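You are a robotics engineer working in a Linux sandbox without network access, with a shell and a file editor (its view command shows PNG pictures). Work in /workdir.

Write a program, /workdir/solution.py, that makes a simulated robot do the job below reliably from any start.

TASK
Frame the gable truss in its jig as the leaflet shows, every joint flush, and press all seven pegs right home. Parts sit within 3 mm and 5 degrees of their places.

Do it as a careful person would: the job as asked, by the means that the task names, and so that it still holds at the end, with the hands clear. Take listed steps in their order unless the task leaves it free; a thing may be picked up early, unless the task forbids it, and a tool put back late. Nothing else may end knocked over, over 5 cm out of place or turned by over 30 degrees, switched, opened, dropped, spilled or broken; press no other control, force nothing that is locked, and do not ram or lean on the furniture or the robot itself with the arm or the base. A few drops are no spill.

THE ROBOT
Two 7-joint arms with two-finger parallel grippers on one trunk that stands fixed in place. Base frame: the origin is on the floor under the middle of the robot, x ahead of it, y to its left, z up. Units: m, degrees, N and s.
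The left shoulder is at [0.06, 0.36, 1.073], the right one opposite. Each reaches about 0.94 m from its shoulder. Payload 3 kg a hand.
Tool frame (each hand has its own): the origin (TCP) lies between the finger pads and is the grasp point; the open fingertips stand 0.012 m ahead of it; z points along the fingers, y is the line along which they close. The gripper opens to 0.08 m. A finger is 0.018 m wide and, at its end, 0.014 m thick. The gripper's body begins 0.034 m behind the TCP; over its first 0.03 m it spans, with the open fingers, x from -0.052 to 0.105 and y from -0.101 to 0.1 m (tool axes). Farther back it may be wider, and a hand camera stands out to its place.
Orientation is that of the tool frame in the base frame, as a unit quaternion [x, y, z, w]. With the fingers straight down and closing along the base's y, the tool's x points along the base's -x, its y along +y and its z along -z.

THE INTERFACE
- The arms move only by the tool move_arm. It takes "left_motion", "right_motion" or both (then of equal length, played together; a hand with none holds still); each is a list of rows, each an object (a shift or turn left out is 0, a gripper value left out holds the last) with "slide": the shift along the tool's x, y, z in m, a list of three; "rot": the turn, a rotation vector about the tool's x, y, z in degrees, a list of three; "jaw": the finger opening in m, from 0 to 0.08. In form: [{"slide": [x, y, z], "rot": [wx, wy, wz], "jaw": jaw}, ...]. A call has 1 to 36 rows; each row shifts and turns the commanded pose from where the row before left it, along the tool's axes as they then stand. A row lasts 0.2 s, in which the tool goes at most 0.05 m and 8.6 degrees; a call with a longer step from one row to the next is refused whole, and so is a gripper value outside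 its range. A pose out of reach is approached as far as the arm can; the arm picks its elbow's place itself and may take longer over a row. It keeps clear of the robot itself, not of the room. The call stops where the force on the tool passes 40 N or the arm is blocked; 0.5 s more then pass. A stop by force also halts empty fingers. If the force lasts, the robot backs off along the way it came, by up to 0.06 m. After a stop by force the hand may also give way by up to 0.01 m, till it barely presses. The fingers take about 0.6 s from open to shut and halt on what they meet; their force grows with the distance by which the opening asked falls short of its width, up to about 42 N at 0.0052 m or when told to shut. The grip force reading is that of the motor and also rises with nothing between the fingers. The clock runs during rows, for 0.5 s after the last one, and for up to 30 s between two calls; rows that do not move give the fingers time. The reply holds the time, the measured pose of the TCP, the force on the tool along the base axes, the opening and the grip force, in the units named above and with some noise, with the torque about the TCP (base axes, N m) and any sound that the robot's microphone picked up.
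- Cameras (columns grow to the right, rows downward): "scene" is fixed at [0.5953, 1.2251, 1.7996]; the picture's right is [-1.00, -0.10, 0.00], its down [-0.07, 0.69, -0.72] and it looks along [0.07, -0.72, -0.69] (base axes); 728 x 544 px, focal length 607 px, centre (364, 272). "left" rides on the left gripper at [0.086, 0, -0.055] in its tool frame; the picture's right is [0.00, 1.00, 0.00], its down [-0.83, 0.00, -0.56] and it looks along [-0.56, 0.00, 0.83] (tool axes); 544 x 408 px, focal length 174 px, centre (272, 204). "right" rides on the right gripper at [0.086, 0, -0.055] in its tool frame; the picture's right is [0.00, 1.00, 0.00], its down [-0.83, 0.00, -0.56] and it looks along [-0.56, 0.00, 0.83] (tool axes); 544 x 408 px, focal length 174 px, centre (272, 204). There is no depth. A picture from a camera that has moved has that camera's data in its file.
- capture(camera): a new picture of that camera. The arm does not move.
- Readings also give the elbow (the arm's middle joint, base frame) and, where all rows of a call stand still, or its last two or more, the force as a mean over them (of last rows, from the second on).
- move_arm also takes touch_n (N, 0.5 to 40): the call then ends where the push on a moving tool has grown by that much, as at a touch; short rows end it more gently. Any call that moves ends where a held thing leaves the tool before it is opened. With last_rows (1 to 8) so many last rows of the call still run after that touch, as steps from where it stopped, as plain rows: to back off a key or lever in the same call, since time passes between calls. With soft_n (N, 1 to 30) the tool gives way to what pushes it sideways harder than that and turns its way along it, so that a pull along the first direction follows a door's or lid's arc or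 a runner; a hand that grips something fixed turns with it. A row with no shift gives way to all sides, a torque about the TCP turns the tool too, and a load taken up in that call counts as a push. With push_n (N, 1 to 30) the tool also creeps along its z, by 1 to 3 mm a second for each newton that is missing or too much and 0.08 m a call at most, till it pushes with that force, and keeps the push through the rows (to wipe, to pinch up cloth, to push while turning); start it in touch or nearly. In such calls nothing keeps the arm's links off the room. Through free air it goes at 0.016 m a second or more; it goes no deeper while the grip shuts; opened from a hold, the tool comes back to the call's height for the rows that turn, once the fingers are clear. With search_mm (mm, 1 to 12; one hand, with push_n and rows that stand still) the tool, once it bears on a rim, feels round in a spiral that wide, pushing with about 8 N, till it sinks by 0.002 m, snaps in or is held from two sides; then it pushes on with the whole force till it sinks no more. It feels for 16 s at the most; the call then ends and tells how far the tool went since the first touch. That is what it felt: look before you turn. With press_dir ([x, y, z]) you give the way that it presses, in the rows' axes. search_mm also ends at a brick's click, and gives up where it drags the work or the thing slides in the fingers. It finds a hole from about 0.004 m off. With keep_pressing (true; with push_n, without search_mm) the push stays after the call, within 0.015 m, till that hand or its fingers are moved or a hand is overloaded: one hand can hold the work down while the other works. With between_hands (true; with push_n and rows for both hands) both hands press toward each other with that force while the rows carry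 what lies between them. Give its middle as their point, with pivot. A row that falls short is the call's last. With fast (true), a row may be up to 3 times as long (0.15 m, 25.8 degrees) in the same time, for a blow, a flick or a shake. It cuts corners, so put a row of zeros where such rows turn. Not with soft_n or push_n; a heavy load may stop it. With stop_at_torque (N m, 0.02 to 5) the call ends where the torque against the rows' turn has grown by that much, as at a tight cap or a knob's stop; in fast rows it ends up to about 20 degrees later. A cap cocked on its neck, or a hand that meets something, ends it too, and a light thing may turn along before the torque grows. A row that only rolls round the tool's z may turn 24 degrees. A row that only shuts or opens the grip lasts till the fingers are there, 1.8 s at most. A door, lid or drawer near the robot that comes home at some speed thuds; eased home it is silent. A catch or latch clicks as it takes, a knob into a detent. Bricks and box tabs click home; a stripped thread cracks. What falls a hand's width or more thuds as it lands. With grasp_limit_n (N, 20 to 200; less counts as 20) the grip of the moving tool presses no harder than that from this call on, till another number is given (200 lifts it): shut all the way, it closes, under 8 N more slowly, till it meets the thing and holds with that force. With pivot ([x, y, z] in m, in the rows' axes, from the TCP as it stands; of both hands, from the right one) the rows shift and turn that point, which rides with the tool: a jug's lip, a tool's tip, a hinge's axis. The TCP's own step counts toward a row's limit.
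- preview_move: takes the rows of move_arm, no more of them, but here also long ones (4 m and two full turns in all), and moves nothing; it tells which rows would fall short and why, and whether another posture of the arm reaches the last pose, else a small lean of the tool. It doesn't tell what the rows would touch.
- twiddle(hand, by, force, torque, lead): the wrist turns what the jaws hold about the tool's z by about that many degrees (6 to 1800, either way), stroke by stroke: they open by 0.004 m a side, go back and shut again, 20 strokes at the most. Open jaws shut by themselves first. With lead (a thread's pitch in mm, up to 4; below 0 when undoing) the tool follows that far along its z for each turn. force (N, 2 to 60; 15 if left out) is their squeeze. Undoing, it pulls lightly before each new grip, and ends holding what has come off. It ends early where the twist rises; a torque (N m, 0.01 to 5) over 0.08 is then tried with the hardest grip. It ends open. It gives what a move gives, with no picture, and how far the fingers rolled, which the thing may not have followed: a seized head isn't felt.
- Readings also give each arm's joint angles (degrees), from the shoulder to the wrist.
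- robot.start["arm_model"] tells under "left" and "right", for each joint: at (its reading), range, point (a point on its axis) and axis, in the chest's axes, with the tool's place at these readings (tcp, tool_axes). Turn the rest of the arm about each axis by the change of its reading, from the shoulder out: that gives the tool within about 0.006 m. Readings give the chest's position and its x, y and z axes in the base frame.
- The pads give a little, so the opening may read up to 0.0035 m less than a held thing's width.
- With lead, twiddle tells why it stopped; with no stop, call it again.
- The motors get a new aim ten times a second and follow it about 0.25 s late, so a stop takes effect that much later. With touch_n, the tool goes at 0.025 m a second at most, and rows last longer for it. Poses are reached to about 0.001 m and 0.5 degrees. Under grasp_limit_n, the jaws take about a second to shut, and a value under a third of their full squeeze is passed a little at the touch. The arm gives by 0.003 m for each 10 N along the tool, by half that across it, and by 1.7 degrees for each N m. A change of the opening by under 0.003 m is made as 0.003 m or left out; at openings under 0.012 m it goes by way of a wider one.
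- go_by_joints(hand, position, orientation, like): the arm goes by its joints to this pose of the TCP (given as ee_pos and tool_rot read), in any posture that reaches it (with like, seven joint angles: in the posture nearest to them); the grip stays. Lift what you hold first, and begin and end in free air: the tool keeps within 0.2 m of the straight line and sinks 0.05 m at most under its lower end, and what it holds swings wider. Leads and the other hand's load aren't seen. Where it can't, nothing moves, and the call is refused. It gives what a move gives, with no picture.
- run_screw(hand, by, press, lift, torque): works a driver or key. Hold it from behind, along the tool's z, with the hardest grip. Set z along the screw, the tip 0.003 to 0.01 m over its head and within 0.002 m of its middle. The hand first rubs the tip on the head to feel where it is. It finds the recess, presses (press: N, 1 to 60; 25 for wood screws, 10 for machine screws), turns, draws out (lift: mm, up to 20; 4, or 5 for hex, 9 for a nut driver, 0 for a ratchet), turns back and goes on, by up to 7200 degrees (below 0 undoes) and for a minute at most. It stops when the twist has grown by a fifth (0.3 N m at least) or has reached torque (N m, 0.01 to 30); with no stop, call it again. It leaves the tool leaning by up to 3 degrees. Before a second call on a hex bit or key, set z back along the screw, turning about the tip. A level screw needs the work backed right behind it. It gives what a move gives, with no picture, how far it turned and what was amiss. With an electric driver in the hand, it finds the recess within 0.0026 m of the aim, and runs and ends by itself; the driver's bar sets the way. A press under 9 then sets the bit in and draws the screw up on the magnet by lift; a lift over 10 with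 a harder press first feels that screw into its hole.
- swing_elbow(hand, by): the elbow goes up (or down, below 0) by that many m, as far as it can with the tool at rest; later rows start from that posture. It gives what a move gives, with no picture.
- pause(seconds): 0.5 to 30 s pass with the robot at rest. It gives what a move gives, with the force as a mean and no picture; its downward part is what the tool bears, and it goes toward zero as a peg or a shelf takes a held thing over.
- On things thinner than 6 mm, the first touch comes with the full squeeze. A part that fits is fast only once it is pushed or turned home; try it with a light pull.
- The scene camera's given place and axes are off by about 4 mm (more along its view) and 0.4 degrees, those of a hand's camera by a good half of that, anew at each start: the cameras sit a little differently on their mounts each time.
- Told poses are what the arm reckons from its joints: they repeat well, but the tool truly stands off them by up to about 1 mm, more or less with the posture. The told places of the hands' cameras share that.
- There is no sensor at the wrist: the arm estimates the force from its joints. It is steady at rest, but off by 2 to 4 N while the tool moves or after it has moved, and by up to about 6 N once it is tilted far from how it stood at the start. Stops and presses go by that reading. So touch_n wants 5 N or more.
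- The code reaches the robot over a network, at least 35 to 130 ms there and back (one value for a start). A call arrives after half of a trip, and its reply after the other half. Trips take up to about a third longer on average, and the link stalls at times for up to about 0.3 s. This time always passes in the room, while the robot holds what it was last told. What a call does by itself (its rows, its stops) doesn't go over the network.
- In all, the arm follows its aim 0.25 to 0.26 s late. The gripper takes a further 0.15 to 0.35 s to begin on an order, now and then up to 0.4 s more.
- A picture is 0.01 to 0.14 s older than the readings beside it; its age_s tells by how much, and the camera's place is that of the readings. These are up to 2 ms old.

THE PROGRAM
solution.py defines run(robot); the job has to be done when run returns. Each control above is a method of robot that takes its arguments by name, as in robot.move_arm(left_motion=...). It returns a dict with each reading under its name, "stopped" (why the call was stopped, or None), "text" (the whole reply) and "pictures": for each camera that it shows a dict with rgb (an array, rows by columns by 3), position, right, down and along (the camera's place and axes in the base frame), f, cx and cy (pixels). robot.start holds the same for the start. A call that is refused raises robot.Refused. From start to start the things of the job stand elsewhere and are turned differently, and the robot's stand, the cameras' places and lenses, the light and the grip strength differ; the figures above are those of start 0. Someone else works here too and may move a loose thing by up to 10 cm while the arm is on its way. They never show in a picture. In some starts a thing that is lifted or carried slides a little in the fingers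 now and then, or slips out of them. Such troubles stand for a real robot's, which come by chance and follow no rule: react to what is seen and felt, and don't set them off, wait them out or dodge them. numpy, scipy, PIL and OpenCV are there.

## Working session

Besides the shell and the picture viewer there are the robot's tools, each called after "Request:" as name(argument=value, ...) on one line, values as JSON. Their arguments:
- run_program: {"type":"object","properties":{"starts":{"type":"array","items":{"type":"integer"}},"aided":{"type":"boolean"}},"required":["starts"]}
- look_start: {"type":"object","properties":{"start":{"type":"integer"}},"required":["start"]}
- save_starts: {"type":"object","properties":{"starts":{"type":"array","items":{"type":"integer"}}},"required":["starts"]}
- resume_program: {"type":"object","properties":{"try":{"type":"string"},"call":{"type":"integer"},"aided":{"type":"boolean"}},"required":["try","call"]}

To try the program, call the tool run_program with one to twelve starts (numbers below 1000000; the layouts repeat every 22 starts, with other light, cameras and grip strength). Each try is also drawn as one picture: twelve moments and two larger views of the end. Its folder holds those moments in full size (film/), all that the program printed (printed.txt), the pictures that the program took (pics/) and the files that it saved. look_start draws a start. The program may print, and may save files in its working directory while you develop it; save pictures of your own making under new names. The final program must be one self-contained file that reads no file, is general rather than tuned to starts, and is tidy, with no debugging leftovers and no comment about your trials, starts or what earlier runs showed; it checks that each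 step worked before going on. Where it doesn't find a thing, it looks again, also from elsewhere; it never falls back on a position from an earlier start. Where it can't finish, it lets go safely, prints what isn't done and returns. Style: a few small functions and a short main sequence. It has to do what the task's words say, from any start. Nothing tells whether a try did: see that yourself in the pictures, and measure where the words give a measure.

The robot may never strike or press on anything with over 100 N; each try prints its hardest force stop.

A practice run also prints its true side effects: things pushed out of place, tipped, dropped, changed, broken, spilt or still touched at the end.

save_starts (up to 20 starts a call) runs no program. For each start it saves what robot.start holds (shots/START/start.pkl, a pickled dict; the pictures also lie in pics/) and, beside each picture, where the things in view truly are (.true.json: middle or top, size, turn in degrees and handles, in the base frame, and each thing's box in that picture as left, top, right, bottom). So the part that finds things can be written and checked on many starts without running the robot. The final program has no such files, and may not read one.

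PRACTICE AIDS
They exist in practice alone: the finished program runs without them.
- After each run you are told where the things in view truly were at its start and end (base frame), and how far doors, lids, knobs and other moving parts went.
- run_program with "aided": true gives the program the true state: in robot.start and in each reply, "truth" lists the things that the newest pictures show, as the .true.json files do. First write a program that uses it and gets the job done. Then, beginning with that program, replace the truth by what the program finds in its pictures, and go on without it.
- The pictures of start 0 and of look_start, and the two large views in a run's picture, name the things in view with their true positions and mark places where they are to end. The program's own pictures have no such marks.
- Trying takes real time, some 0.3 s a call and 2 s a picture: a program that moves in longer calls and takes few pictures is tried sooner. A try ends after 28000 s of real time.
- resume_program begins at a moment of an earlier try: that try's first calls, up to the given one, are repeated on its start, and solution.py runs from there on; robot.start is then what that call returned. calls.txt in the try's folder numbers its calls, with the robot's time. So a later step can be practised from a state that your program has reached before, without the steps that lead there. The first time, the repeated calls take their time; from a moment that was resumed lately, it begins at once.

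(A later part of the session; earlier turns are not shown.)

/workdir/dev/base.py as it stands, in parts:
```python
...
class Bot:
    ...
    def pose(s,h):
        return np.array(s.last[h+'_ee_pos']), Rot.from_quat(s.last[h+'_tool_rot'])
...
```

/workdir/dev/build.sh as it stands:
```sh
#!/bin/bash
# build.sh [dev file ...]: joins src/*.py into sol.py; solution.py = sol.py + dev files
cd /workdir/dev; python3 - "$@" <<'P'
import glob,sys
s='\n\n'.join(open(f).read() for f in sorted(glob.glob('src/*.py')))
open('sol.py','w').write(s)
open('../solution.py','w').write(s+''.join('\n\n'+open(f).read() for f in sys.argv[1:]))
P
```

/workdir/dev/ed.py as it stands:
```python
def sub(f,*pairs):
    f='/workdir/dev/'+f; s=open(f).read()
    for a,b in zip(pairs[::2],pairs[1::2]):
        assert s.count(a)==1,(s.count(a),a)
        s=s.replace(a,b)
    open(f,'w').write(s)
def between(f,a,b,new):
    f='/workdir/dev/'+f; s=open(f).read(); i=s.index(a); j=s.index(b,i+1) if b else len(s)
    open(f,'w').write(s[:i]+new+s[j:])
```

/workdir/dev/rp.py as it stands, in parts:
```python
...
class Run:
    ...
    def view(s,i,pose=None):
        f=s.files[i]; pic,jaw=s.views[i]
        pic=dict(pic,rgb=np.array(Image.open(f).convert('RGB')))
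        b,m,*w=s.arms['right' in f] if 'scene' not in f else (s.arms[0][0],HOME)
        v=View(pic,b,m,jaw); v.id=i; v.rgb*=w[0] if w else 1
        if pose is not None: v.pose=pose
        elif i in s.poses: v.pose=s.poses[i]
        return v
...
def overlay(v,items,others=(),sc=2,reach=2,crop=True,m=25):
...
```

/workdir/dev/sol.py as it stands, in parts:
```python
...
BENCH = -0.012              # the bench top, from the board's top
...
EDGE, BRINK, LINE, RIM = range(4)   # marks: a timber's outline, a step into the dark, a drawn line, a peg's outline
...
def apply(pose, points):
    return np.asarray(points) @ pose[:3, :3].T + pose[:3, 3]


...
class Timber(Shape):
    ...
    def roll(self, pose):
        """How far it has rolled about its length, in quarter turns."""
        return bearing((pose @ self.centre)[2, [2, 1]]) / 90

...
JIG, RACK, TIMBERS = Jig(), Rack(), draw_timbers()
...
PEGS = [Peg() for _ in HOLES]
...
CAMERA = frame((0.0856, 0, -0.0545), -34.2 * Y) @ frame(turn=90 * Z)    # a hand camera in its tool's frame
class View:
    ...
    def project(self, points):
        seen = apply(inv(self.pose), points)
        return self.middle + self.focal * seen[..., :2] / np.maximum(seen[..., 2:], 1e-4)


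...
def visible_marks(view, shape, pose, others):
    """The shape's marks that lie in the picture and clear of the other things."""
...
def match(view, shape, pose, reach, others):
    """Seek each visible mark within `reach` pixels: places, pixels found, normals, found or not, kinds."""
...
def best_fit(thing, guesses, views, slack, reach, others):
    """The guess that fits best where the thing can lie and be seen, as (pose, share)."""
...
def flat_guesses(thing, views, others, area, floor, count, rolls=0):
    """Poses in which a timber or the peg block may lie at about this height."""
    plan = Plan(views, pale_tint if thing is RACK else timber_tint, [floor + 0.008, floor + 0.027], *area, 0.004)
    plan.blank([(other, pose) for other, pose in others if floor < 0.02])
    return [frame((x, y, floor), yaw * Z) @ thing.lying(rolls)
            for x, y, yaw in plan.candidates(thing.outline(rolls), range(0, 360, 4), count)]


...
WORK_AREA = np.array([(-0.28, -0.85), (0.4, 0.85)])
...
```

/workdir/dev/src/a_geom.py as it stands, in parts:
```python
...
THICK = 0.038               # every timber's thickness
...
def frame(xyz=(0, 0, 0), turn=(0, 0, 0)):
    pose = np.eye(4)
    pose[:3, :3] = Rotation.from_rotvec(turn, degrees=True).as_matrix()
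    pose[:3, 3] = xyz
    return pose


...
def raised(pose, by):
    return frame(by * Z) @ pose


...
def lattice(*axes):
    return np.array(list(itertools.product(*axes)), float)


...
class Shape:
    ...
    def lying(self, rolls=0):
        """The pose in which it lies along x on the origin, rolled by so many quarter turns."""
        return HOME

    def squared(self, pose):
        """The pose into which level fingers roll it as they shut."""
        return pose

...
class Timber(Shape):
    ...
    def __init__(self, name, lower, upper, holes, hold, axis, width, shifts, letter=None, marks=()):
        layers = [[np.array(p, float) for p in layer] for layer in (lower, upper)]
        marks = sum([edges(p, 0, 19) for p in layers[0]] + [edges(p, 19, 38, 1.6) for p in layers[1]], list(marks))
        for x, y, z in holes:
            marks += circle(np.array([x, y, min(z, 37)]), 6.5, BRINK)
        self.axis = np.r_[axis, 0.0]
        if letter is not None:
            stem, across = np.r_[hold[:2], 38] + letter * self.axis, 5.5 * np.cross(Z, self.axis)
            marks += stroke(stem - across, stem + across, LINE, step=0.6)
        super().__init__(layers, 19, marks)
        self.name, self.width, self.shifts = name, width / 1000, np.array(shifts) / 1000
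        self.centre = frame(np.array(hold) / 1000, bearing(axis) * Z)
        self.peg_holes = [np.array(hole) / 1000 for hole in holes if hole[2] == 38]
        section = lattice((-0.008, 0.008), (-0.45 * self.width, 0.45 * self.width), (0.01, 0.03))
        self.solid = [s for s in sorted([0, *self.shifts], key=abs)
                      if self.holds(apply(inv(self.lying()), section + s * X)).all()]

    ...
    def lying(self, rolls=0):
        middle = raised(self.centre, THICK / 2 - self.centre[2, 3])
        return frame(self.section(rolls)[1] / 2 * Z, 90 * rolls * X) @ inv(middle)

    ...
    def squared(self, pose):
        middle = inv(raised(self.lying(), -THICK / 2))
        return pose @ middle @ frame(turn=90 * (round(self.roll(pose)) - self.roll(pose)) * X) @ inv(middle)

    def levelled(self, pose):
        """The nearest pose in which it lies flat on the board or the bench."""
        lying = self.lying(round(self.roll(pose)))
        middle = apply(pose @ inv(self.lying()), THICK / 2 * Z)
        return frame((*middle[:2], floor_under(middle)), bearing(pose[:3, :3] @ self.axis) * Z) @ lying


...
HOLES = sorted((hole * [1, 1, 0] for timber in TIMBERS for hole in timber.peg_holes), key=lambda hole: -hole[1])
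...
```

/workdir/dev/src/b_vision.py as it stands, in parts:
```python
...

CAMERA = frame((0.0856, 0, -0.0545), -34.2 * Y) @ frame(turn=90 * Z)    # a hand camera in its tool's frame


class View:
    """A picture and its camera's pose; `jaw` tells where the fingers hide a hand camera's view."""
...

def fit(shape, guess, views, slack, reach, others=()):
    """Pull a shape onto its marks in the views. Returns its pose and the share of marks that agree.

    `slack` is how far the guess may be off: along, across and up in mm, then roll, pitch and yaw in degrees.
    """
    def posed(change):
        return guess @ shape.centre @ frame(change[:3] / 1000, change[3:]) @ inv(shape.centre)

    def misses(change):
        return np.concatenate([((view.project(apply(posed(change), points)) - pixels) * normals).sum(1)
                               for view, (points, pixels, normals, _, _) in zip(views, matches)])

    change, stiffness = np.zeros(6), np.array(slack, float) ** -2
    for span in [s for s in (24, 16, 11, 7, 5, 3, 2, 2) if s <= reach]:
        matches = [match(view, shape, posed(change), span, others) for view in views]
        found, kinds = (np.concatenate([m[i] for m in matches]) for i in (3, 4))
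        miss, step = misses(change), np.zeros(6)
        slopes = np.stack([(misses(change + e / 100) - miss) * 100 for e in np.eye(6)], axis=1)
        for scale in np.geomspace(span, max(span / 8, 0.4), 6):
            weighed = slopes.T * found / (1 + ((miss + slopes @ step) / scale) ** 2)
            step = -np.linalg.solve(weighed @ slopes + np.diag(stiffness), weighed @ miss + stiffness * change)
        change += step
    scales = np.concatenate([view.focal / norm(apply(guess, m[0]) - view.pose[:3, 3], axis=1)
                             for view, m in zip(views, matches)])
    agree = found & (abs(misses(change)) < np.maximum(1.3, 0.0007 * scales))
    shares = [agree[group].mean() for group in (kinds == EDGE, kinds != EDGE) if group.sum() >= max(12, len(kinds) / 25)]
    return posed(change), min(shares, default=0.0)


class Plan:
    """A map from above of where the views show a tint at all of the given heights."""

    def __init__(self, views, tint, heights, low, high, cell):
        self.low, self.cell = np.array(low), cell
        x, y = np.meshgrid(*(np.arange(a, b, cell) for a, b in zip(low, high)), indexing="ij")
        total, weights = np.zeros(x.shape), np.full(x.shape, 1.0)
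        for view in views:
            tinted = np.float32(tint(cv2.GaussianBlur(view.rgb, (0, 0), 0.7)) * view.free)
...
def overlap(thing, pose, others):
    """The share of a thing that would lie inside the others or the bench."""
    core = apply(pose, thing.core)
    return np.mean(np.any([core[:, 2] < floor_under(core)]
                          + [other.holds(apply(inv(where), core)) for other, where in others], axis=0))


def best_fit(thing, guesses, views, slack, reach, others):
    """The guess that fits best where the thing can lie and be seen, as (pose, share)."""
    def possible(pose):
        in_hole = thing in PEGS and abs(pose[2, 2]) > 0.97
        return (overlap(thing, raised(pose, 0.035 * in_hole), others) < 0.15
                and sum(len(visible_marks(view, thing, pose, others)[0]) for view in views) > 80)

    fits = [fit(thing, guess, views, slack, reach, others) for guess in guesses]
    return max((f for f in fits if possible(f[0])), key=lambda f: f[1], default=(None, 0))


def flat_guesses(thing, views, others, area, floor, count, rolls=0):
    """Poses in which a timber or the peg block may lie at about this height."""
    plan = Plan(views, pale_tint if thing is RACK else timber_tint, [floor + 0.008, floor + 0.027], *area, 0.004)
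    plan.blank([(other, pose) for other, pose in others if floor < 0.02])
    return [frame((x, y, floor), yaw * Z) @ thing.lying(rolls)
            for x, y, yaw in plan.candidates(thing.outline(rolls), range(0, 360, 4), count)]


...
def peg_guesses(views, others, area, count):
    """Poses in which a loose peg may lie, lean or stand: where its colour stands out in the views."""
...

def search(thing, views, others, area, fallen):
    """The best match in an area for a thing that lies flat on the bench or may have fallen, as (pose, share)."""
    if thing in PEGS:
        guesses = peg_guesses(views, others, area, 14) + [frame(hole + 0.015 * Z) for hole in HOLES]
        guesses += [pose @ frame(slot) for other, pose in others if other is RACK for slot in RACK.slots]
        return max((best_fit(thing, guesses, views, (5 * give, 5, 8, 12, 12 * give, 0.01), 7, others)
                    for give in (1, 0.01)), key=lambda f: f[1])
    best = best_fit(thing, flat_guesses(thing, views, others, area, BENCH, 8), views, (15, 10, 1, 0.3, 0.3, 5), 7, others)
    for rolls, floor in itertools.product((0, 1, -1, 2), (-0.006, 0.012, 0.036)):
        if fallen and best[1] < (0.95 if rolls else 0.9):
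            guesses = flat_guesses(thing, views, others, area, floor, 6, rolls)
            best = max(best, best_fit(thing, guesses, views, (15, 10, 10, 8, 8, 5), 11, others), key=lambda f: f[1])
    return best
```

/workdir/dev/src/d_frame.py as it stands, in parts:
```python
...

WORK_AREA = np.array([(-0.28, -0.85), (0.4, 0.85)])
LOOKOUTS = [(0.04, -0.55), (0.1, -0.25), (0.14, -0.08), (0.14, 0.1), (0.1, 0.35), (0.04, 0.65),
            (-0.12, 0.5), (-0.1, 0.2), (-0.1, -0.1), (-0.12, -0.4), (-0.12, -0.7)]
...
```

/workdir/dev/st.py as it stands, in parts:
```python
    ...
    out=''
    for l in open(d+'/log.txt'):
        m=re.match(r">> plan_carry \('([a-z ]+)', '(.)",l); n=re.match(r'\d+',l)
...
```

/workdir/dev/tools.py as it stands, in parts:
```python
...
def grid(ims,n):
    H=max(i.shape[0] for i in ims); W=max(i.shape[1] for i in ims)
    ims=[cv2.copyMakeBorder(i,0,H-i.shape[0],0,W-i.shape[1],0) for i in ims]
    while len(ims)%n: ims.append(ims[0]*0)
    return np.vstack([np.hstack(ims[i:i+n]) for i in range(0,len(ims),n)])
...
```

```bash
cd /workdir/dev; cat > t35.py <<'P'
# t35.py RUN:thing:ids ... evidence for each roll hypothesis
from rp import *
import sys,sol,time
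ALL=TIMBERS+PEGS+[RACK]
def ev(t,p,vs,oth):
    A=[];K=[];N=0
    for v in vs:
        pts,pix,nrm,found,kinds=match(v,t,p,2,oth); N+=(visible_marks(v,t,p,[])[3]==EDGE).sum()
        if not len(pts): continue
        sc=v.focal/norm(apply(p,pts)-v.pose[:3,3],axis=1)
        A+=list(found&(abs(((v.project(apply(p,pts))-pix)*nrm).sum(1))<np.maximum(1.3,.0007*sc))); K+=list(kinds)
    A=np.array(A);K=np.array(K)
    return 'E %d%% of %d/%d  O %d%% of %d'%(A[K==EDGE].sum()*100/max(1,(K==EDGE).sum()),(K==EDGE).sum(),N,A[K!=EDGE].sum()*100/max(1,(K!=EDGE).sum()),(K!=EDGE).sum())
def case(a):
    n,t,ids=a.split(':')[:3]; r=Run(n); t=ALL[int(t)]; ids=[int(i) for i in ids.split(',')]; vs=[r.view(i) for i in ids]
    S=r.snap[max(k for k in r.snap if k<ids[-1])][1]; oth=[(ALL[i],p) for i,p in S.items() if ALL[i] is not t]
    c=np.mean([(v.pose@inv(CAMERA))[:2,3] for v in vs],0)-[.03,0]
    return t,vs,oth,np.clip(c+np.array([[-.22],[.24]]),*WORK_AREA)
if __name__=='__main__':
  ims=[]
  for a in sys.argv[1:]:
    t,vs,oth,area=case(a); print(a); R=[]
    for rolls in (0,1,-1,2):
        fs=[best_fit(t,flat_guesses(t,vs,oth,area,fl,6,rolls),vs,(15,10,10,8,8,5),11,oth) for fl in (-.006,.012,.036)]
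        if not rolls: fs+=[best_fit(t,flat_guesses(t,vs,oth,area,BENCH,8),vs,(15,10,1,.3,.3,5),7,oth)]
        p,s=max(fs,key=lambda f:f[1])
        if s>.45: print('  ',rolls,'%.2f'%s,np.int32((p@t.centre)[:3,3]*1000),round(t.roll(p)*90),ev(t,p,vs,oth)); R.append((s,p))
    if R: ims+=[overlay(vs[0],[(t,R[0][1])],oth,1,crop=False),overlay(vs[2],[(t,max(R,key=lambda r:r[0])[1])],oth,1,crop=False)]
  cv2.imwrite('/tmp/o%s.png'%('' if t is TIMBERS[0] else '2'),grid(ims,4))
P
./build.sh; python3 t35.py 30.29:0:55,57,59,61 30.29:0:91,93,95,97 30.25:0:53,55,57,59 30.25:0:89,91,93,95 30.25:0:119,121,123,125 30.25:0:134,136,138,140 > /tmp/a.txt & python3 t35.py 30.24:3:346,348,352,354 30.26:2:173,175,179,181 30.26:2:409,411,413,415 30.26:3:44,46,50,52 > /tmp/b.txt; wait; cat /tmp/a.txt /tmp/b.txt
```

```text
30.29:0:55,57,59,61
   0 0.48 [-2 -3 24] -9 E 81% of 2038/2223  O 48% of 305
   1 0.65 [-2 -3 24] 93 E 65% of 1920/2071  O 23% of 26
   -1 0.64 [-2 -3 24] -93 E 63% of 2071/2249  O 25% of 39
   2 0.70 [ 0  1 25] -178 E 69% of 2086/2242  O 15% of 19
30.29:0:91,93,95,97
   0 0.58 [-114   52    5] 0 E 88% of 1673/1686  O 56% of 225
   1 0.87 [-115   52    6] 90 E 86% of 1658/1670  O 29% of 24
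   -1 0.76 [-115   52    6] -90 E 76% of 1817/1830  O 19% of 42
   2 0.80 [-113   51    7] -180 E 80% of 1678/1690  O 38% of 13
30.25:0:53,55,57,59
   1 0.79 [-68  14  19] 91 E 79% of 1635/1664  O 34% of 23
   -1 0.77 [-68  14  19] -91 E 76% of 1800/1827  O 52% of 48
   2 0.78 [-85  54  52] -158 E 77% of 2281/2379  O 9% of 11
30.25:0:89,91,93,95
   1 0.93 [-145  -57    8] 93 E 92% of 1301/1321  O 0% of 1
   -1 0.97 [-145  -57    8] -92 E 96% of 1460/1479  O 100% of 3
   2 0.83 [-147  -58    9] 178 E 82% of 1302/1328  O 36% of 11
30.25:0:119,121,123,125
   1 0.89 [-129   48    6] 101 E 89% of 1816/1825  O 66% of 24
   -1 0.78 [-129   48    6] -101 E 77% of 1981/1991  O 30% of 46
   2 0.89 [-127  -36    7] 169 E 88% of 2300/2300  O 50% of 14
30.25:0:134,136,138,140
   1 0.87 [-132   48    9] 91 E 86% of 2325/2335  O 52% of 23
   -1 0.77 [-132   47    9] -91 E 77% of 2529/2540  O 14% of 48
   2 0.91 [-130   46   10] 179 E 91% of 3009/3021  O 33% of 6
30.24:3:346,348,352,354
   2 0.55 [ 265 -712    0] 161 E 55% of 970/970  O 0% of 0
30.26:2:173,175,179,181
   2 0.68 [ -18 -424   41] 140 E 65% of 404/591  O 0% of 0
30.26:2:409,411,413,415
   0 0.48 [-60 448  16] 1 E 57% of 722/722  O 48% of 168
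   2 0.98 [-60 449  -3] -179 E 97% of 776/776  O 0% of 0
30.26:3:44,46,50,52
   0 0.98 [-145 -551   15] 0 E 98% of 205/205  O 100% of 37
   -1 0.81 [ -12 -435   38] -85 E 43% of 117/525  O 0% of 0
   2 0.81 [-142 -559    2] 175 E 81% of 350/350  O 0% of 0
```

View /tmp/o.png

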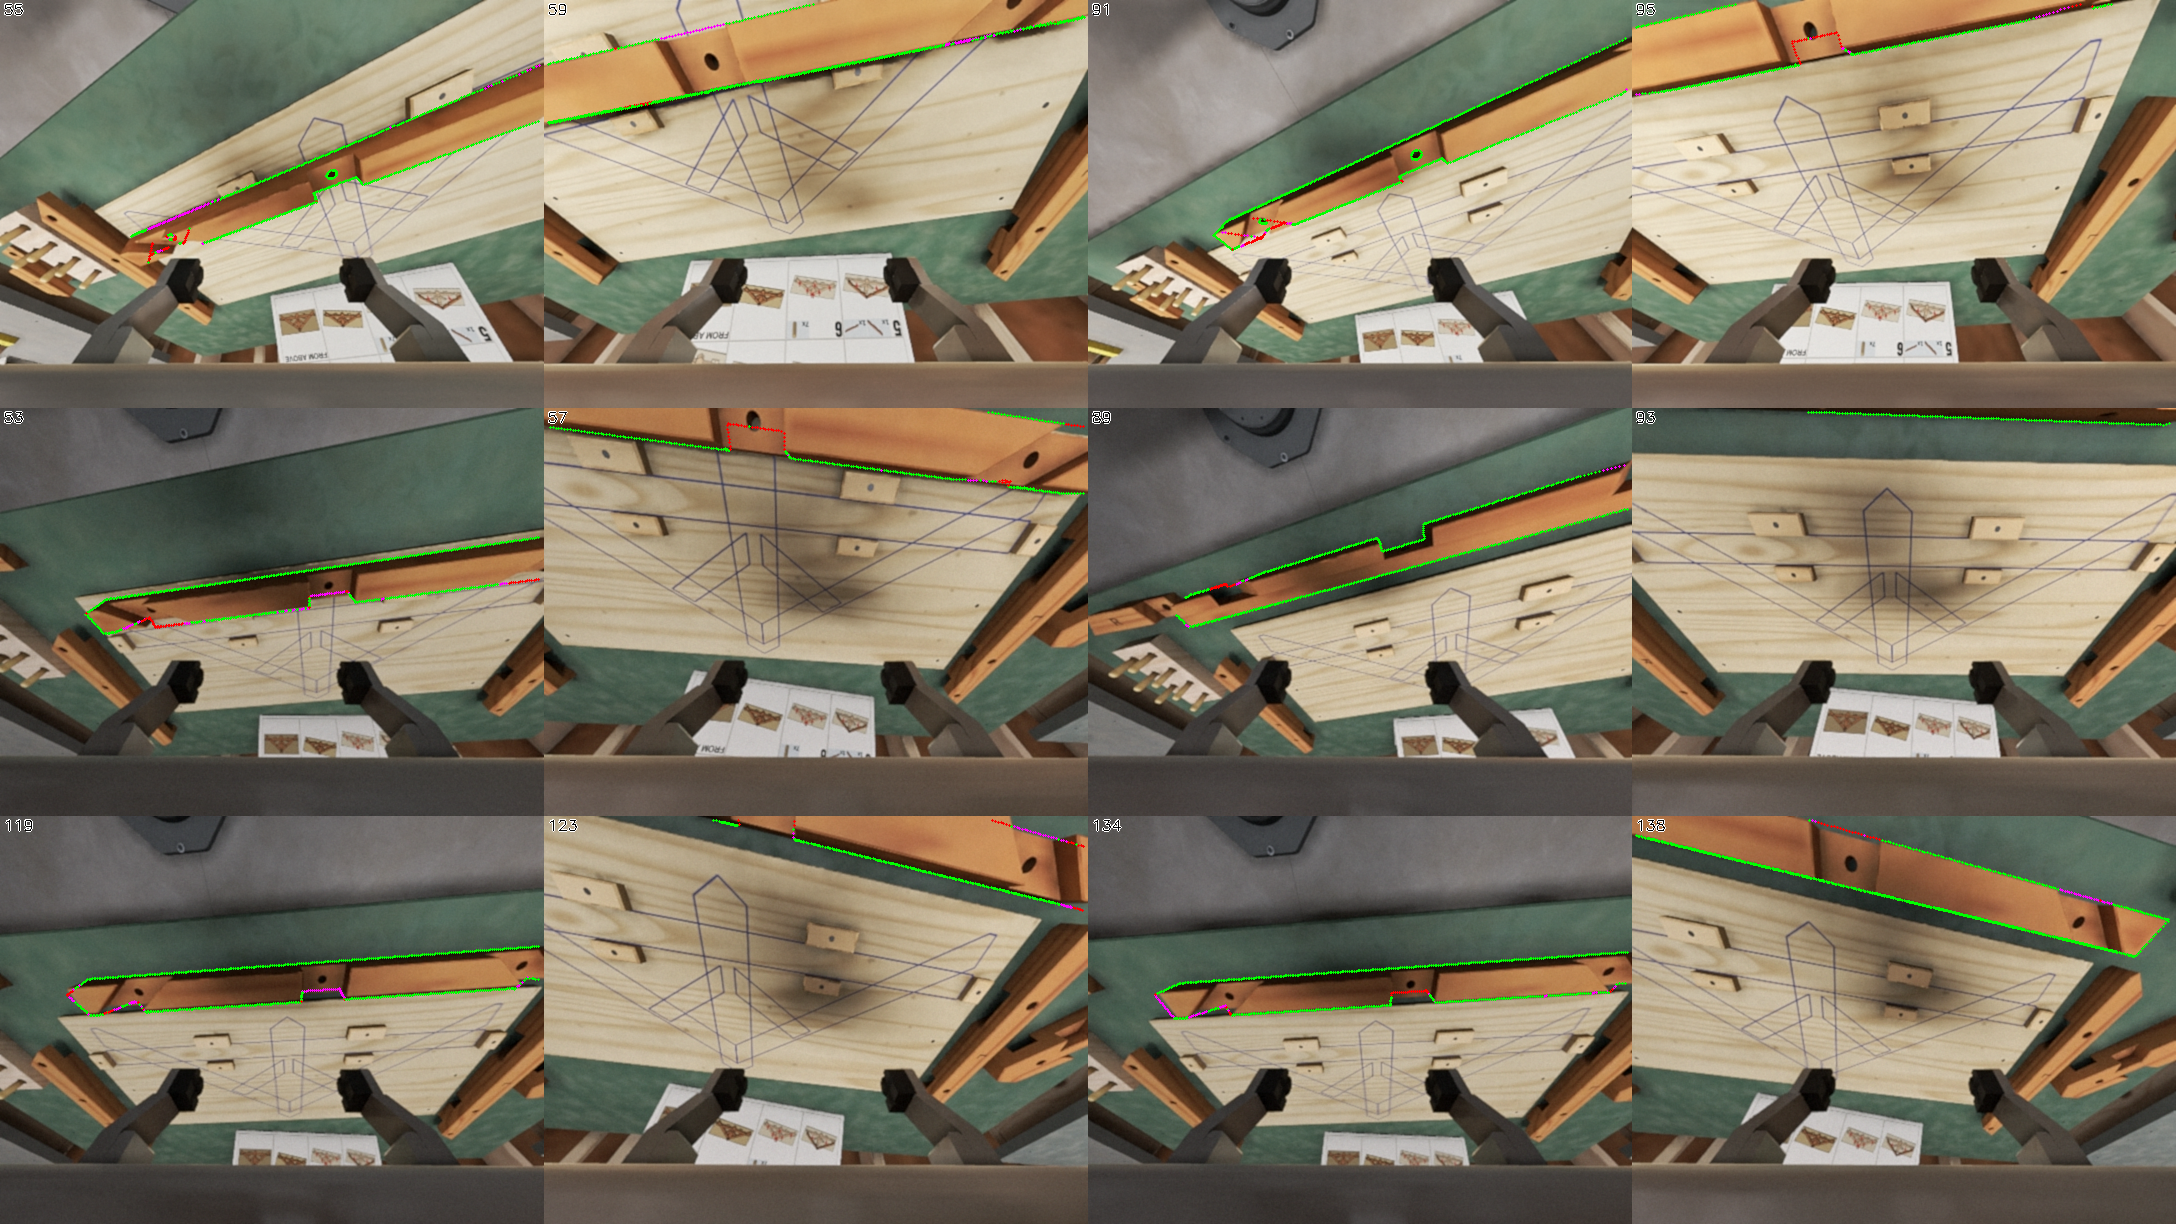

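```bash
cd /workdir/dev; python3 - <<'P'
from ed import *
f='src/b_vision.py'
between(f,'    scales = np.concatenate','class Plan','''    return posed(change), agreement(shape, posed(change), views, others)


''')
sub(f,'''def fit(shape''','''def agreement(shape, pose, views, others):
    """The share of the visible marks that show where they should: of the outline or the details, whichever is less."""
    rows = []
    for view in views:
        points, pixels, normals, found, kinds = match(view, shape, pose, 2, others)
        points = apply(pose, points)
        allowed = np.maximum(1.3, 0.0007 * view.focal / norm(points - view.pose[:3, 3], axis=1))
        rows.append([found & (abs(((view.project(points) - pixels) * normals).sum(1)) < allowed), kinds == EDGE])
    agree, outline = np.hstack(rows)
    return min((agree[group].mean() for group in (outline, ~outline) if group.sum() >= max(12, len(agree) / 25)), default=0)


def fit(shape''','''        found, kinds = (np.concatenate([m[i] for m in matches]) for i in (3, 4))
''','''        found = np.concatenate([m[3] for m in matches])
''','''    plan = Plan(views, pale_tint if thing is RACK else timber_tint, [floor + 0.008, floor + 0.027], *area, 0.004)
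''','''    area = np.clip(area + np.array([[-1], [1]]) * max(0, np.vstack(thing.outline()).max() - 0.1), *WORK_AREA)
    plan = Plan(views, pale_tint if thing is RACK else timber_tint, [floor + 0.008, floor + 0.027], *area, 0.004)
''','''tool's frame

''','''tool's frame
WORK_AREA = np.array([(-0.28, -0.85), (0.4, 0.85)])

''')
sub('src/d_frame.py','''WORK_AREA = np.array([(-0.28, -0.85), (0.4, 0.85)])
''','')
P
./build.sh; python3 t35.py 30.29:0:55,57,59,61 30.29:0:91,93,95,97 30.25:0:53,55,57,59 30.25:0:89,91,93,95 30.25:0:119,121,123,125 30.25:0:134,136,138,140 > /tmp/a.txt & python3 t35.py 30.24:3:346,348,352,354 30.26:2:173,175,179,181 30.26:2:409,411,413,415 30.26:3:44,46,50,52 30.26:2:252,254,258,260 30.26:2:280,282,286,288 30.26:2:241,243,247,249 > /tmp/b.txt; wait; cat /tmp/a.txt /tmp/b.txt
```

```text
30.29:0:55,57,59,61
   0 0.89 [-2 -3 24] 9 E 89% of 1996/2181  O 88% of 231
   1 0.65 [-2 -3 24] 93 E 65% of 1920/2071  O 23% of 26
   -1 0.63 [-2 -3 24] -93 E 63% of 2071/2249  O 25% of 39
   2 0.70 [ 0  0 25] 178 E 69% of 2190/2346  O 30% of 13
30.29:0:91,93,95,97
   0 0.81 [-114   52    4] 0 E 98% of 1697/1709  O 80% of 264
   1 0.87 [-115   52    6] 90 E 86% of 1658/1670  O 29% of 24
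   -1 0.76 [-115   52    6] -90 E 76% of 1815/1828  O 19% of 42
   2 0.82 [-114   51    7] 180 E 81% of 1685/1697  O 61% of 13
30.25:0:53,55,57,59
   0 0.89 [-66  14  16] 0 E 97% of 1607/1634  O 88% of 263
   1 0.79 [-68  14  19] 91 E 79% of 1635/1664  O 34% of 23
   -1 0.76 [-68  14  19] -91 E 76% of 1801/1828  O 54% of 48
   2 0.81 [-66  13  19] 180 E 81% of 1625/1651  O 66% of 6
30.25:0:89,91,93,95
   1 0.93 [-145  -57    8] 93 E 92% of 1301/1321  O 0% of 1
   -1 0.97 [-145  -57    8] -92 E 96% of 1460/1479  O 100% of 3
   2 0.86 [-147  -58    9] -178 E 85% of 1306/1332  O 50% of 10
30.25:0:119,121,123,125
   1 0.89 [-129   48    6] 101 E 89% of 1815/1824  O 66% of 24
   -1 0.78 [-129   48    6] -101 E 77% of 1981/1991  O 28% of 46
   2 0.88 [-127   50    7] 169 E 88% of 2425/2434  O 50% of 10
30.25:0:134,136,138,140
   0 0.53 [-130   48    6] -1 E 95% of 3115/3128  O 52% of 337
   1 0.87 [-132   48    9] 91 E 86% of 2325/2335  O 52% of 23
   -1 0.77 [-132   47    9] -91 E 77% of 2530/2541  O 16% of 49
   2 0.91 [-130   47   10] 179 E 91% of 3011/3023  O 33% of 6
30.24:3:346,348,352,354
   2 0.57 [ 203 -712    1] 162 E 57% of 983/983  O 0% of 0
30.26:2:173,175,179,181
   2 0.66 [ -18 -424   41] 140 E 65% of 404/591  O 0% of 0
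30.26:2:409,411,413,415
   0 0.48 [-60 448  16] 1 E 57% of 722/722  O 48% of 168
   2 0.98 [-60 449  -3] -179 E 97% of 776/776  O 0% of 0
30.26:3:44,46,50,52
   0 0.98 [-145 -551   15] 0 E 98% of 205/205  O 100% of 37
   -1 0.63 [-134 -569    3] -95 E 62% of 264/264  O 0% of 0
   2 0.81 [-142 -559    2] 175 E 81% of 350/350  O 0% of 0
30.26:2:252,254,258,260
   2 0.66 [ -30 -433   39] 134 E 65% of 366/600  O 0% of 0
30.26:2:280,282,286,288
   2 0.60 [ 109 -435   34] -173 E 60% of 120/741  O 0% of 0
30.26:2:241,243,247,249
   2 0.58 [ -14 -425   46] 143 E 58% of 426/611  O 0% of 0
```

```bash
cd /workdir/dev; python3 - <<'P'
from ed import *
f='src/b_vision.py'
between(f,'def agreement','def fit(','''def agreement(shape, pose, views, others):
    """The shares of the visible marks that show where they should: of the outline, and of the details."""
    rows = []
    for view in views:
        points, pixels, normals, found, kinds = match(view, shape, pose, 2, others)
        points = apply(pose, points)
        allowed = np.maximum(1.3, 0.0007 * view.focal / norm(points - view.pose[:3, 3], axis=1))
        rows.append([found & (abs(((view.project(points) - pixels) * normals).sum(1)) < allowed), kinds == EDGE])
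    agree, outline = np.hstack(rows)
    return {name: agree[group].mean() for name, group in (("outline", outline), ("details", ~outline))
            if group.sum() >= max(12, len(agree) / 25)}


''')
sub(f,'''    return posed(change), agreement(shape, posed(change), views, others)
''','''    return posed(change), min(agreement(shape, posed(change), views, others).values(), default=0)
''')
between(f,'def best_fit','def flat_guesses','''def merit(thing, pose, views, others):
    """How well a pose explains the views, from 0 to 1; 0 where the thing cannot lie or is hardly seen."""
    in_hole = thing in PEGS and abs(pose[2, 2]) > 0.97
    if (overlap(thing, raised(pose, 0.035 * in_hole), others) > 0.15
            or sum(len(visible_marks(view, thing, pose, others)[0]) for view in views) < 80):
        return 0
    shares = agreement(thing, pose, views, others)
    details = shares.get("details", 0.6)
    return 0.75 * shares.get("outline", details) + 0.25 * details


def best_fit(thing, guesses, views, slack, reach, others, best=(None, 0)):
    """The best of the guesses once they are fitted, or the best so far, as (pose, merit)."""
    poses = [fit(thing, guess, views, slack, reach, others)[0] for guess in guesses]
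    return max([best] + [(pose, merit(thing, pose, views, others)) for pose in poses], key=lambda rated: rated[1])


''')
between(f,'def search',None,'''def search_peg(peg, views, others, area):
    guesses = peg_guesses(views, others, area, 14) + [frame(hole + 0.015 * Z) for hole in HOLES]
    guesses += [pose @ frame(slot) for other, pose in others if other is RACK for slot in RACK.slots]
    resting = best_fit(peg, guesses, views, (0.05, 5, 8, 12, 0.1, 0.01), 7, others)
    return best_fit(peg, guesses, views, (5, 5, 8, 12, 12, 0.01), 7, others, resting)


def search(thing, views, others, area, fallen):
    """The best match in an area for a thing that lies flat on the bench or may have fallen, as (pose, merit)."""
    if thing in PEGS:
        return search_peg(thing, views, others, area)
    best = best_fit(thing, flat_guesses(thing, views, others, area, BENCH, 8), views, (15, 10, 1, 0.3, 0.3, 5), 7, others)
    for rolls, floor in itertools.product((0, 1, -1, 2), (-0.006, 0.012, 0.036)):
        if fallen and best[1] < 0.92:
            guesses = flat_guesses(thing, views, others, area, floor, 6, rolls)
            best = best_fit(thing, guesses, views, (15, 10, 10, 8, 8, 5), 11, others, best)
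    if fallen and 0 < best[1] < 0.92:
        best = best_fit(thing, thing.lookalikes(best[0]), views, (15, 10, 10, 8, 8, 5), 11, others, best)
    return best
''')
f='src/a_geom.py'
sub(f,'''        section = lattice(''','''        self.middle = raised(self.centre, THICK / 2 - self.centre[2, 3])
        section = lattice(''','''        middle = raised(self.centre, THICK / 2 - self.centre[2, 3])
        return frame(self.section(rolls)[1] / 2 * Z, 90 * rolls * X) @ inv(middle)''','''        return frame(self.section(rolls)[1] / 2 * Z, 90 * rolls * X) @ inv(self.middle)''',
'''        middle = inv(raised(self.lying(), -THICK / 2))
        return pose @ middle @ frame(turn=90 * (round(self.roll(pose)) - self.roll(pose)) * X) @ inv(middle)
''','''        return pose @ self.middle @ frame(turn=90 * (round(self.roll(pose)) - self.roll(pose)) * X) @ inv(self.middle)

    def lookalikes(self, pose):
        """The poses in which it takes up much the same room: rolled, or turned end for end."""
        return [self.squared(pose) @ self.middle @ frame(turn=flip * Z) @ frame(turn=roll * X) @ inv(self.middle)
                for flip in (0, 180) for roll in range(0, 360, 90)]
''','''        middle = apply(pose @ inv(self.lying()), THICK / 2 * Z)
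''','''        middle = (pose @ self.middle)[:3, 3]
''')
P
./build.sh; cat t18.py; cat > t36.py <<'P'
# redo all timber seeks of some runs
from t35 import *
import re
for n in sys.argv[1:]:
    r=Run(n); last=None
    for l in open(r.dir+'/log.txt'):
        m=re.match(r">> search \('([a-z ]+)', \[([\d, ]+)\], ([\d.]+), '?(\[.*?\])?",l)
        if not m or m[1].startswith('peg') or m[2].count(',')!=3 or m[2]==last: continue
        last=m[2]; k=[t.name for t in TIMBERS].index(m[1]); t,vs,oth,area=case('%s:%d:%s'%(n,k,m[2])); t0=time.time()
        p,s=search(t,vs,oth,area,True)
        print(n,m[1],vs[0].id,'was',m[3],'now %.2f'%s,*([] if p is None else [np.int32((p@t.centre)[:3,3]*1000),round(t.roll(p)*90),ev(t,p,vs,oth)]),'%ds'%(time.time()-t0),flush=True)
P
python3 t36.py 30.26 22.20 22.16 22.6 > /tmp/a.txt 2>&1 & python3 t36.py 30.25 30.24 30.29 > /tmp/b.txt 2>&1; wait; cat /tmp/a.txt /tmp/b.txt
```

```text
from rp import *
import t6,time,sys,sol
ims=[]
bf=sol.best_fit
def best_fit(*a):
    o=bf(*a); print('%.2f'%o[1],end=' '); best_fit.o=o; return o
sol.best_fit=best_fit
for n in sys.argv[1:]:
    r=Run(n); ids=sorted(r.files); r.arms=[list(a[:2]) for a in r.arms]
    bal=[colour_balance(r.view(ids[k])) for k in (8,0)]; print(n,np.round(np.array(bal)*100).tolist())
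    r.arms=[a+[w] for a,w in zip(r.arms,bal)]
    vs=[r.view(i) for i in ids[5:8]+ids[13:16]]
    b0,J,th=t6.mk(int(n.split('.')[1])%22); b=Bench(b0.robot); b.arms=b0.arms; base=r.arms[0][0]
    for t in sorted(TIMBERS,key=lambda t:-len(t.core))+[RACK]:
        ok=b.find(t,vs,WORK_AREA,False)
        if t is RACK:
            print('rack',ok); ims+=[cv2.resize(overlay(v,[(RACK,best_fit.o[0])],[o for o in b.others(RACK) if o[0] in TIMBERS],3),(400,400)) for v in vs[:3]]
        else: print(t.name,ok and np.round(np.array(offset(t,b.poses[t],base@t6.true_pose(t,th[t.name])))*1000),end='; ')
cv2.imwrite('/tmp/o.png',grid(ims,6 if len(ims)>6 else 3))
Still running in the background as job /tmp/bash_jobs.1000/611a907872d4 (pid 9092).
```

```bash
cd /workdir/dev; for i in $(seq 50); do [ -f /tmp/bash_jobs.1000/611a907872d4/rc ] && break; sleep 10; done; cat /tmp/a.txt /tmp/b.txt | sed -E 's/(left|right|king|tie) (.)[a-z]*/\1\2/; s/ +/ /g'
```

```text
30.26 lefts 44 was 0.74 now 0.59 [ 143 -712 0] -161 E 58% of 959/959 O 0% of 0 16s
30.26 tieb 68 was 0.92 now 0.93 [-87 -13 16] 1 E 93% of 1671/1709 O 93% of 226 6s
30.26 kingp 112 was 0.97 now 0.97 [ 96 251 38] 0 E 96% of 1450/1556 O 96% of 180 2s
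30.26 lefts 162 was 0.52 now 0.65 [ 0 -415 38] 146 E 66% of 450/661 O 0% of 0 13s
30.26 lefts 173 was 0.82 now 0.67 [ -18 -436 54] 141 E 69% of 351/557 O 0% of 0 13s
30.26 lefts 190 was 0.15 now 0.30 [ 173 -426 32] -172 E 19% of 215/828 O 0% of 0 12s
30.26 lefts 202 was 0.69 now 0.68 [ 85 -420 40] 144 E 70% of 595/863 O 0% of 0 12s
30.26 lefts 213 was 0.72 now 0.65 [ -25 -441 46] 134 E 67% of 342/581 O 0% of 0 16s
30.26 lefts 230 was 0.27 now 0.27 [ 16 -270 49] 105 E 16% of 181/499 O 0% of 0 10s
30.26 lefts 241 was 0.74 now 0.65 [ -20 -438 63] 143 E 67% of 335/525 O 0% of 0 10s
30.26 lefts 252 was 0.79 now 0.64 [ -30 -433 39] 134 E 65% of 366/600 O 0% of 0 12s
30.26 lefts 269 was 0.58 now 0.46 [ -13 -426 60] 31 E 58% of 374/541 O 10% of 108 9s
30.26 lefts 280 was 0.81 now 0.60 [ 109 -435 34] -173 E 60% of 120/741 O 0% of 0 10s
30.26 lefts 297 was 0.19 now 0.38 [ -1 -277 40] 83 E 31% of 83/512 O 0% of 0 10s
30.26 lefts 309 was 0.73 now 0.59 [ 282 -712 -2] -147 E 59% of 694/694 O 0% of 0 11s
30.26 lefts 326 was 0.68 now 0.25 [ 4 -272 36] -174 E 13% of 155/662 O 0% of 0 10s
30.26 lefts 337 was 0.67 now 0.63 [ -12 -422 45] 145 E 64% of 436/633 O 0% of 0 10s
30.26 lefts 348 was 0.68 now 0.66 [ -26 -437 42] 134 E 68% of 357/584 O 0% of 0 13s
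30.26 lefts 359 was 0.45 now 0.40 [ 5 -151 44] 177 E 33% of 146/674 O 0% of 0 11s
30.26 lefts 370 was 0.31 now 0.27 [ -8 -217 59] -95 E 16% of 169/523 O 0% of 0 11s
30.26 lefts 378 was 0.19 now 0.26 [ 0 207 45] -178 E 15% of 105/383 O 0% of 0 10s
30.26 lefts 386 was 0.98 now 0.98 [-110 492 15] 0 E 97% of 170/170 O 100% of 65 0s
30.26 lefts 409 was 0.97 now 0.88 [-60 449 -3] -179 E 97% of 776/776 O 0% of 0 14s
30.26 lefts 442 was 0.96 now 0.87 [-123 -249 4] -90 E 96% of 635/635 O 100% of 24 13s
30.26 lefts 475 was 0.97 now 0.98 [-135 -298 16] 0 E 97% of 522/522 O 100% of 103 1s
30.26 rights 527 was 0.97 now 0.87 [ -96 -535 3] 89 E 96% of 831/831 O 0% of 0 14s
30.26 rights 561 was 0.98 now 0.99 [-135 -199 15] 0 E 98% of 532/532 O 100% of 117 1s
30.26 leftr 617 was 0.98 now 0.99 [ 75 160 46] 1 E 98% of 931/1561 O 100% of 311 6s
30.26 tieb 641 was 0.84 now 0.84 [ 0 0 15] 2 E 83% of 2209/2847 O 85% of 111 37s
30.26 rightr 682 was 0.97 now 0.99 [ 104 -436 14] 1 E 100% of 1807/1809 O 97% of 264 2s
22.20 lefts 86 was 0.83 now 0.92 [-84 295 15] -90 E 94% of 574/574 O 83% of 66 12s
22.20 lefts 111 was 0.99 now 0.99 [-150 -272 15] 0 E 98% of 427/427 O 100% of 103 1s
22.20 lefts 124 was 0.97 now 0.98 [-159 -219 15] 0 E 97% of 558/558 O 100% of 142 1s
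22.16 leftr 191 was 0.96 now 0.97 [125 415 15] 0 E 95% of 1096/1105 O 99% of 222 2s
22.6 rights 135 was 0.85 now 0.94 [-129 -246 17] 0 E 96% of 888/888 O 85% of 168 1s
30.25 tieb 53 was 0.79 now 0.96 [-66 14 16] 0 E 97% of 1607/1634 O 88% of 263 3s
30.25 tieb 89 was 0.97 now 0.88 [-145 -57 8] -92 E 96% of 1460/1479 O 100% of 3 41s
30.25 tieb 119 was 0.89 now 0.82 [-129 48 6] 101 E 89% of 1815/1824 O 66% of 24 36s
30.25 tieb 134 was 0.91 now 0.85 [-130 48 6] -1 E 95% of 3113/3126 O 52% of 337 35s
30.25 tieb 164 was 0.97 now 0.88 [-136 47 8] -92 E 97% of 1531/1531 O 100% of 4 28s
30.25 tieb 194 was 0.89 now 0.85 [-129 -47 7] -1 E 97% of 1528/1528 O 46% of 239 29s
30.25 tieb 210 was 0.91 now 0.90 [-129 -48 5] 0 E 97% of 2979/2990 O 65% of 348 36s
30.25 tieb 240 was 0.97 now 0.87 [-140 0 8] -92 E 96% of 1469/1469 O 100% of 1 29s
30.25 tieb 272 was 0.83 now 0.80 [-134 1 6] 0 E 90% of 1431/1431 O 47% of 229 30s
30.25 tieb 288 was 0.85 now 0.84 [-134 1 5] 0 E 92% of 3105/3105 O 56% of 332 35s
30.25 tieb 318 was 0.97 now 0.88 [-137 2 8] -92 E 97% of 1468/1468 O 0% of 0 29s
30.25 tieb 350 was 0.89 now 0.82 [-129 50 6] 101 E 89% of 1782/1791 O 52% of 23 31s
30.25 tieb 365 was 0.92 now 0.84 [-130 50 6] -1 E 95% of 3106/3118 O 50% of 337 32s
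30.25 tieb 395 was 0.96 now 0.87 [-136 -50 8] -92 E 96% of 1568/1581 O 82% of 17 32s
30.24 tieb 55 was 0.68 now 0.66 [ -5 -42 21] 80 E 68% of 1759/1842 O 15% of 32 39s
30.24 tieb 69 was 0.67 now 0.65 [-6 0 21] 80 E 67% of 1716/1801 O 21% of 19 38s
30.24 tieb 77 was 0.91 now 0.74 [-6 -1 26] -116 E 78% of 1807/1883 O 46% of 52 39s
30.24 kingp 170 was 0.94 now 0.96 [95 52 52] 0 E 95% of 967/1046 O 97% of 143 3s
30.24 lefts 214 was 0.95 now 0.87 [-78 392 12] -93 E 95% of 507/636 O 0% of 0 14s
30.24 lefts 253 was 0.92 now 0.84 [-112 -298 4] -92 E 91% of 656/656 O 0% of 0 14s
30.24 lefts 286 was 0.97 now 0.98 [-134 -297 15] 0 E 97% of 558/558 O 100% of 117 1s
30.24 rights 328 was 0.48 now 0.49 [ 45 -717 16] -67 E 45% of 746/746 O 0% of 0 13s
30.24 rights 337 was 0.48 now 0.50 [ 61 -709 11] 163 E 47% of 997/997 O 0% of 0 14s
30.24 rights 346 was 0.92 now 0.58 [ 203 -712 1] 162 E 57% of 983/983 O 0% of 0 15s
30.24 rights 363 was 0.42 now 0.42 [ -29 -420 33] 180 E 36% of 150/400 O 0% of 0 11s
30.24 rights 374 was 0.36 now 0.31 [ 79 -428 31] -172 E 21% of 195/790 O 0% of 0 11s
30.24 rights 385 was 0.52 now 0.58 [ 201 -712 0] 162 E 57% of 992/992 O 0% of 0 15s
30.24 rights 397 was 0.4 now 0.36 [ 9 -140 62] 92 E 28% of 177/491 O 0% of 0 12s
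30.24 rights 405 was 0.46 now 0.22 [ 9 -106 56] 100 E 9% of 197/633 O 0% of 0 13s
30.24 rights 413 was 0.52 now 0.40 [ 15 -43 63] 172 E 33% of 214/437 O 0% of 0 11s
30.24 rights 421 was 0.33 now 0.31 [ 4 276 44] 173 E 21% of 159/497 O 0% of 0 11s
30.24 rights 431 was 0.67 now 0.65 [179 714 -3] 145 E 66% of 828/828 O 0% of 0 12s
30.24 rights 439 was 0.41 now 0.56 [102 697 18] 37 E 64% of 778/778 O 31% of 76 13s
30.24 rights 447 was 0.34 now 0.38 [-21 160 49] 83 E 30% of 307/873 O 0% of 0 12s
30.24 rights 455 was 0.27 now 0.37 [ -20 -153 46] 85 E 29% of 328/751 O 0% of 0 12s
30.24 rights 464 was 0.31 now 0.30 [ -33 -174 34] -179 E 19% of 224/529 O 0% of 0 12s
30.24 rights 472 was 0.36 now 0.42 [ -27 -768 46] 179 E 35% of 721/721 O 0% of 0 16s
30.29 tieb 55 was 0.69 now 0.90 [-2 -3 24] 9 E 89% of 1996/2181 O 88% of 231 36s
30.29 tieb 91 was 0.87 now 0.94 [-114 52 4] 0 E 98% of 1697/1709 O 80% of 264 2s
30.29 tieb 121 was 0.98 now 0.89 [-138 0 7] 91 E 98% of 1450/1471 O 66% of 9 28s
30.29 tieb 151 was 0.83 now 0.80 [-129 1 7] 3 E 95% of 1530/1567 O 32% of 221 29s
30.29 tieb 181 was 0.96 now 0.87 [-141 0 7] 91 E 96% of 1439/1459 O 83% of 6 28s
30.29 tieb 211 was 0.83 now 0.85 [-128 2 6] 2 E 97% of 1551/1578 O 47% of 223 29s
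30.29 tieb 263 was 0.96 now 0.87 [-141 0 7] 92 E 96% of 1426/1450 O 80% of 5 29s
30.29 tieb 293 was 0.83 now 0.82 [-128 2 6] 2 E 94% of 1555/1582 O 44% of 222 30s
30.29 tieb 323 was 0.98 now 0.89 [-137 -1 7] 91 E 98% of 1452/1485 O 80% of 15 30s
30.29 tieb 353 was 0.81 now 0.75 [-131 1 10] 94 E 80% of 1537/1571 O 45% of 22 31s
30.29 tieb 383 was 0.94 now 0.86 [-141 -2 7] -91 E 94% of 1559/1588 O 85% of 14 31s
30.29 tieb 413 was 0.84 now 0.81 [-129 1 7] -3 E 90% of 1547/1582 O 53% of 262 31s
30.29 tieb 443 was 0.97 now 0.88 [-141 1 7] 91 E 96% of 1440/1453 O 80% of 5 32s
```

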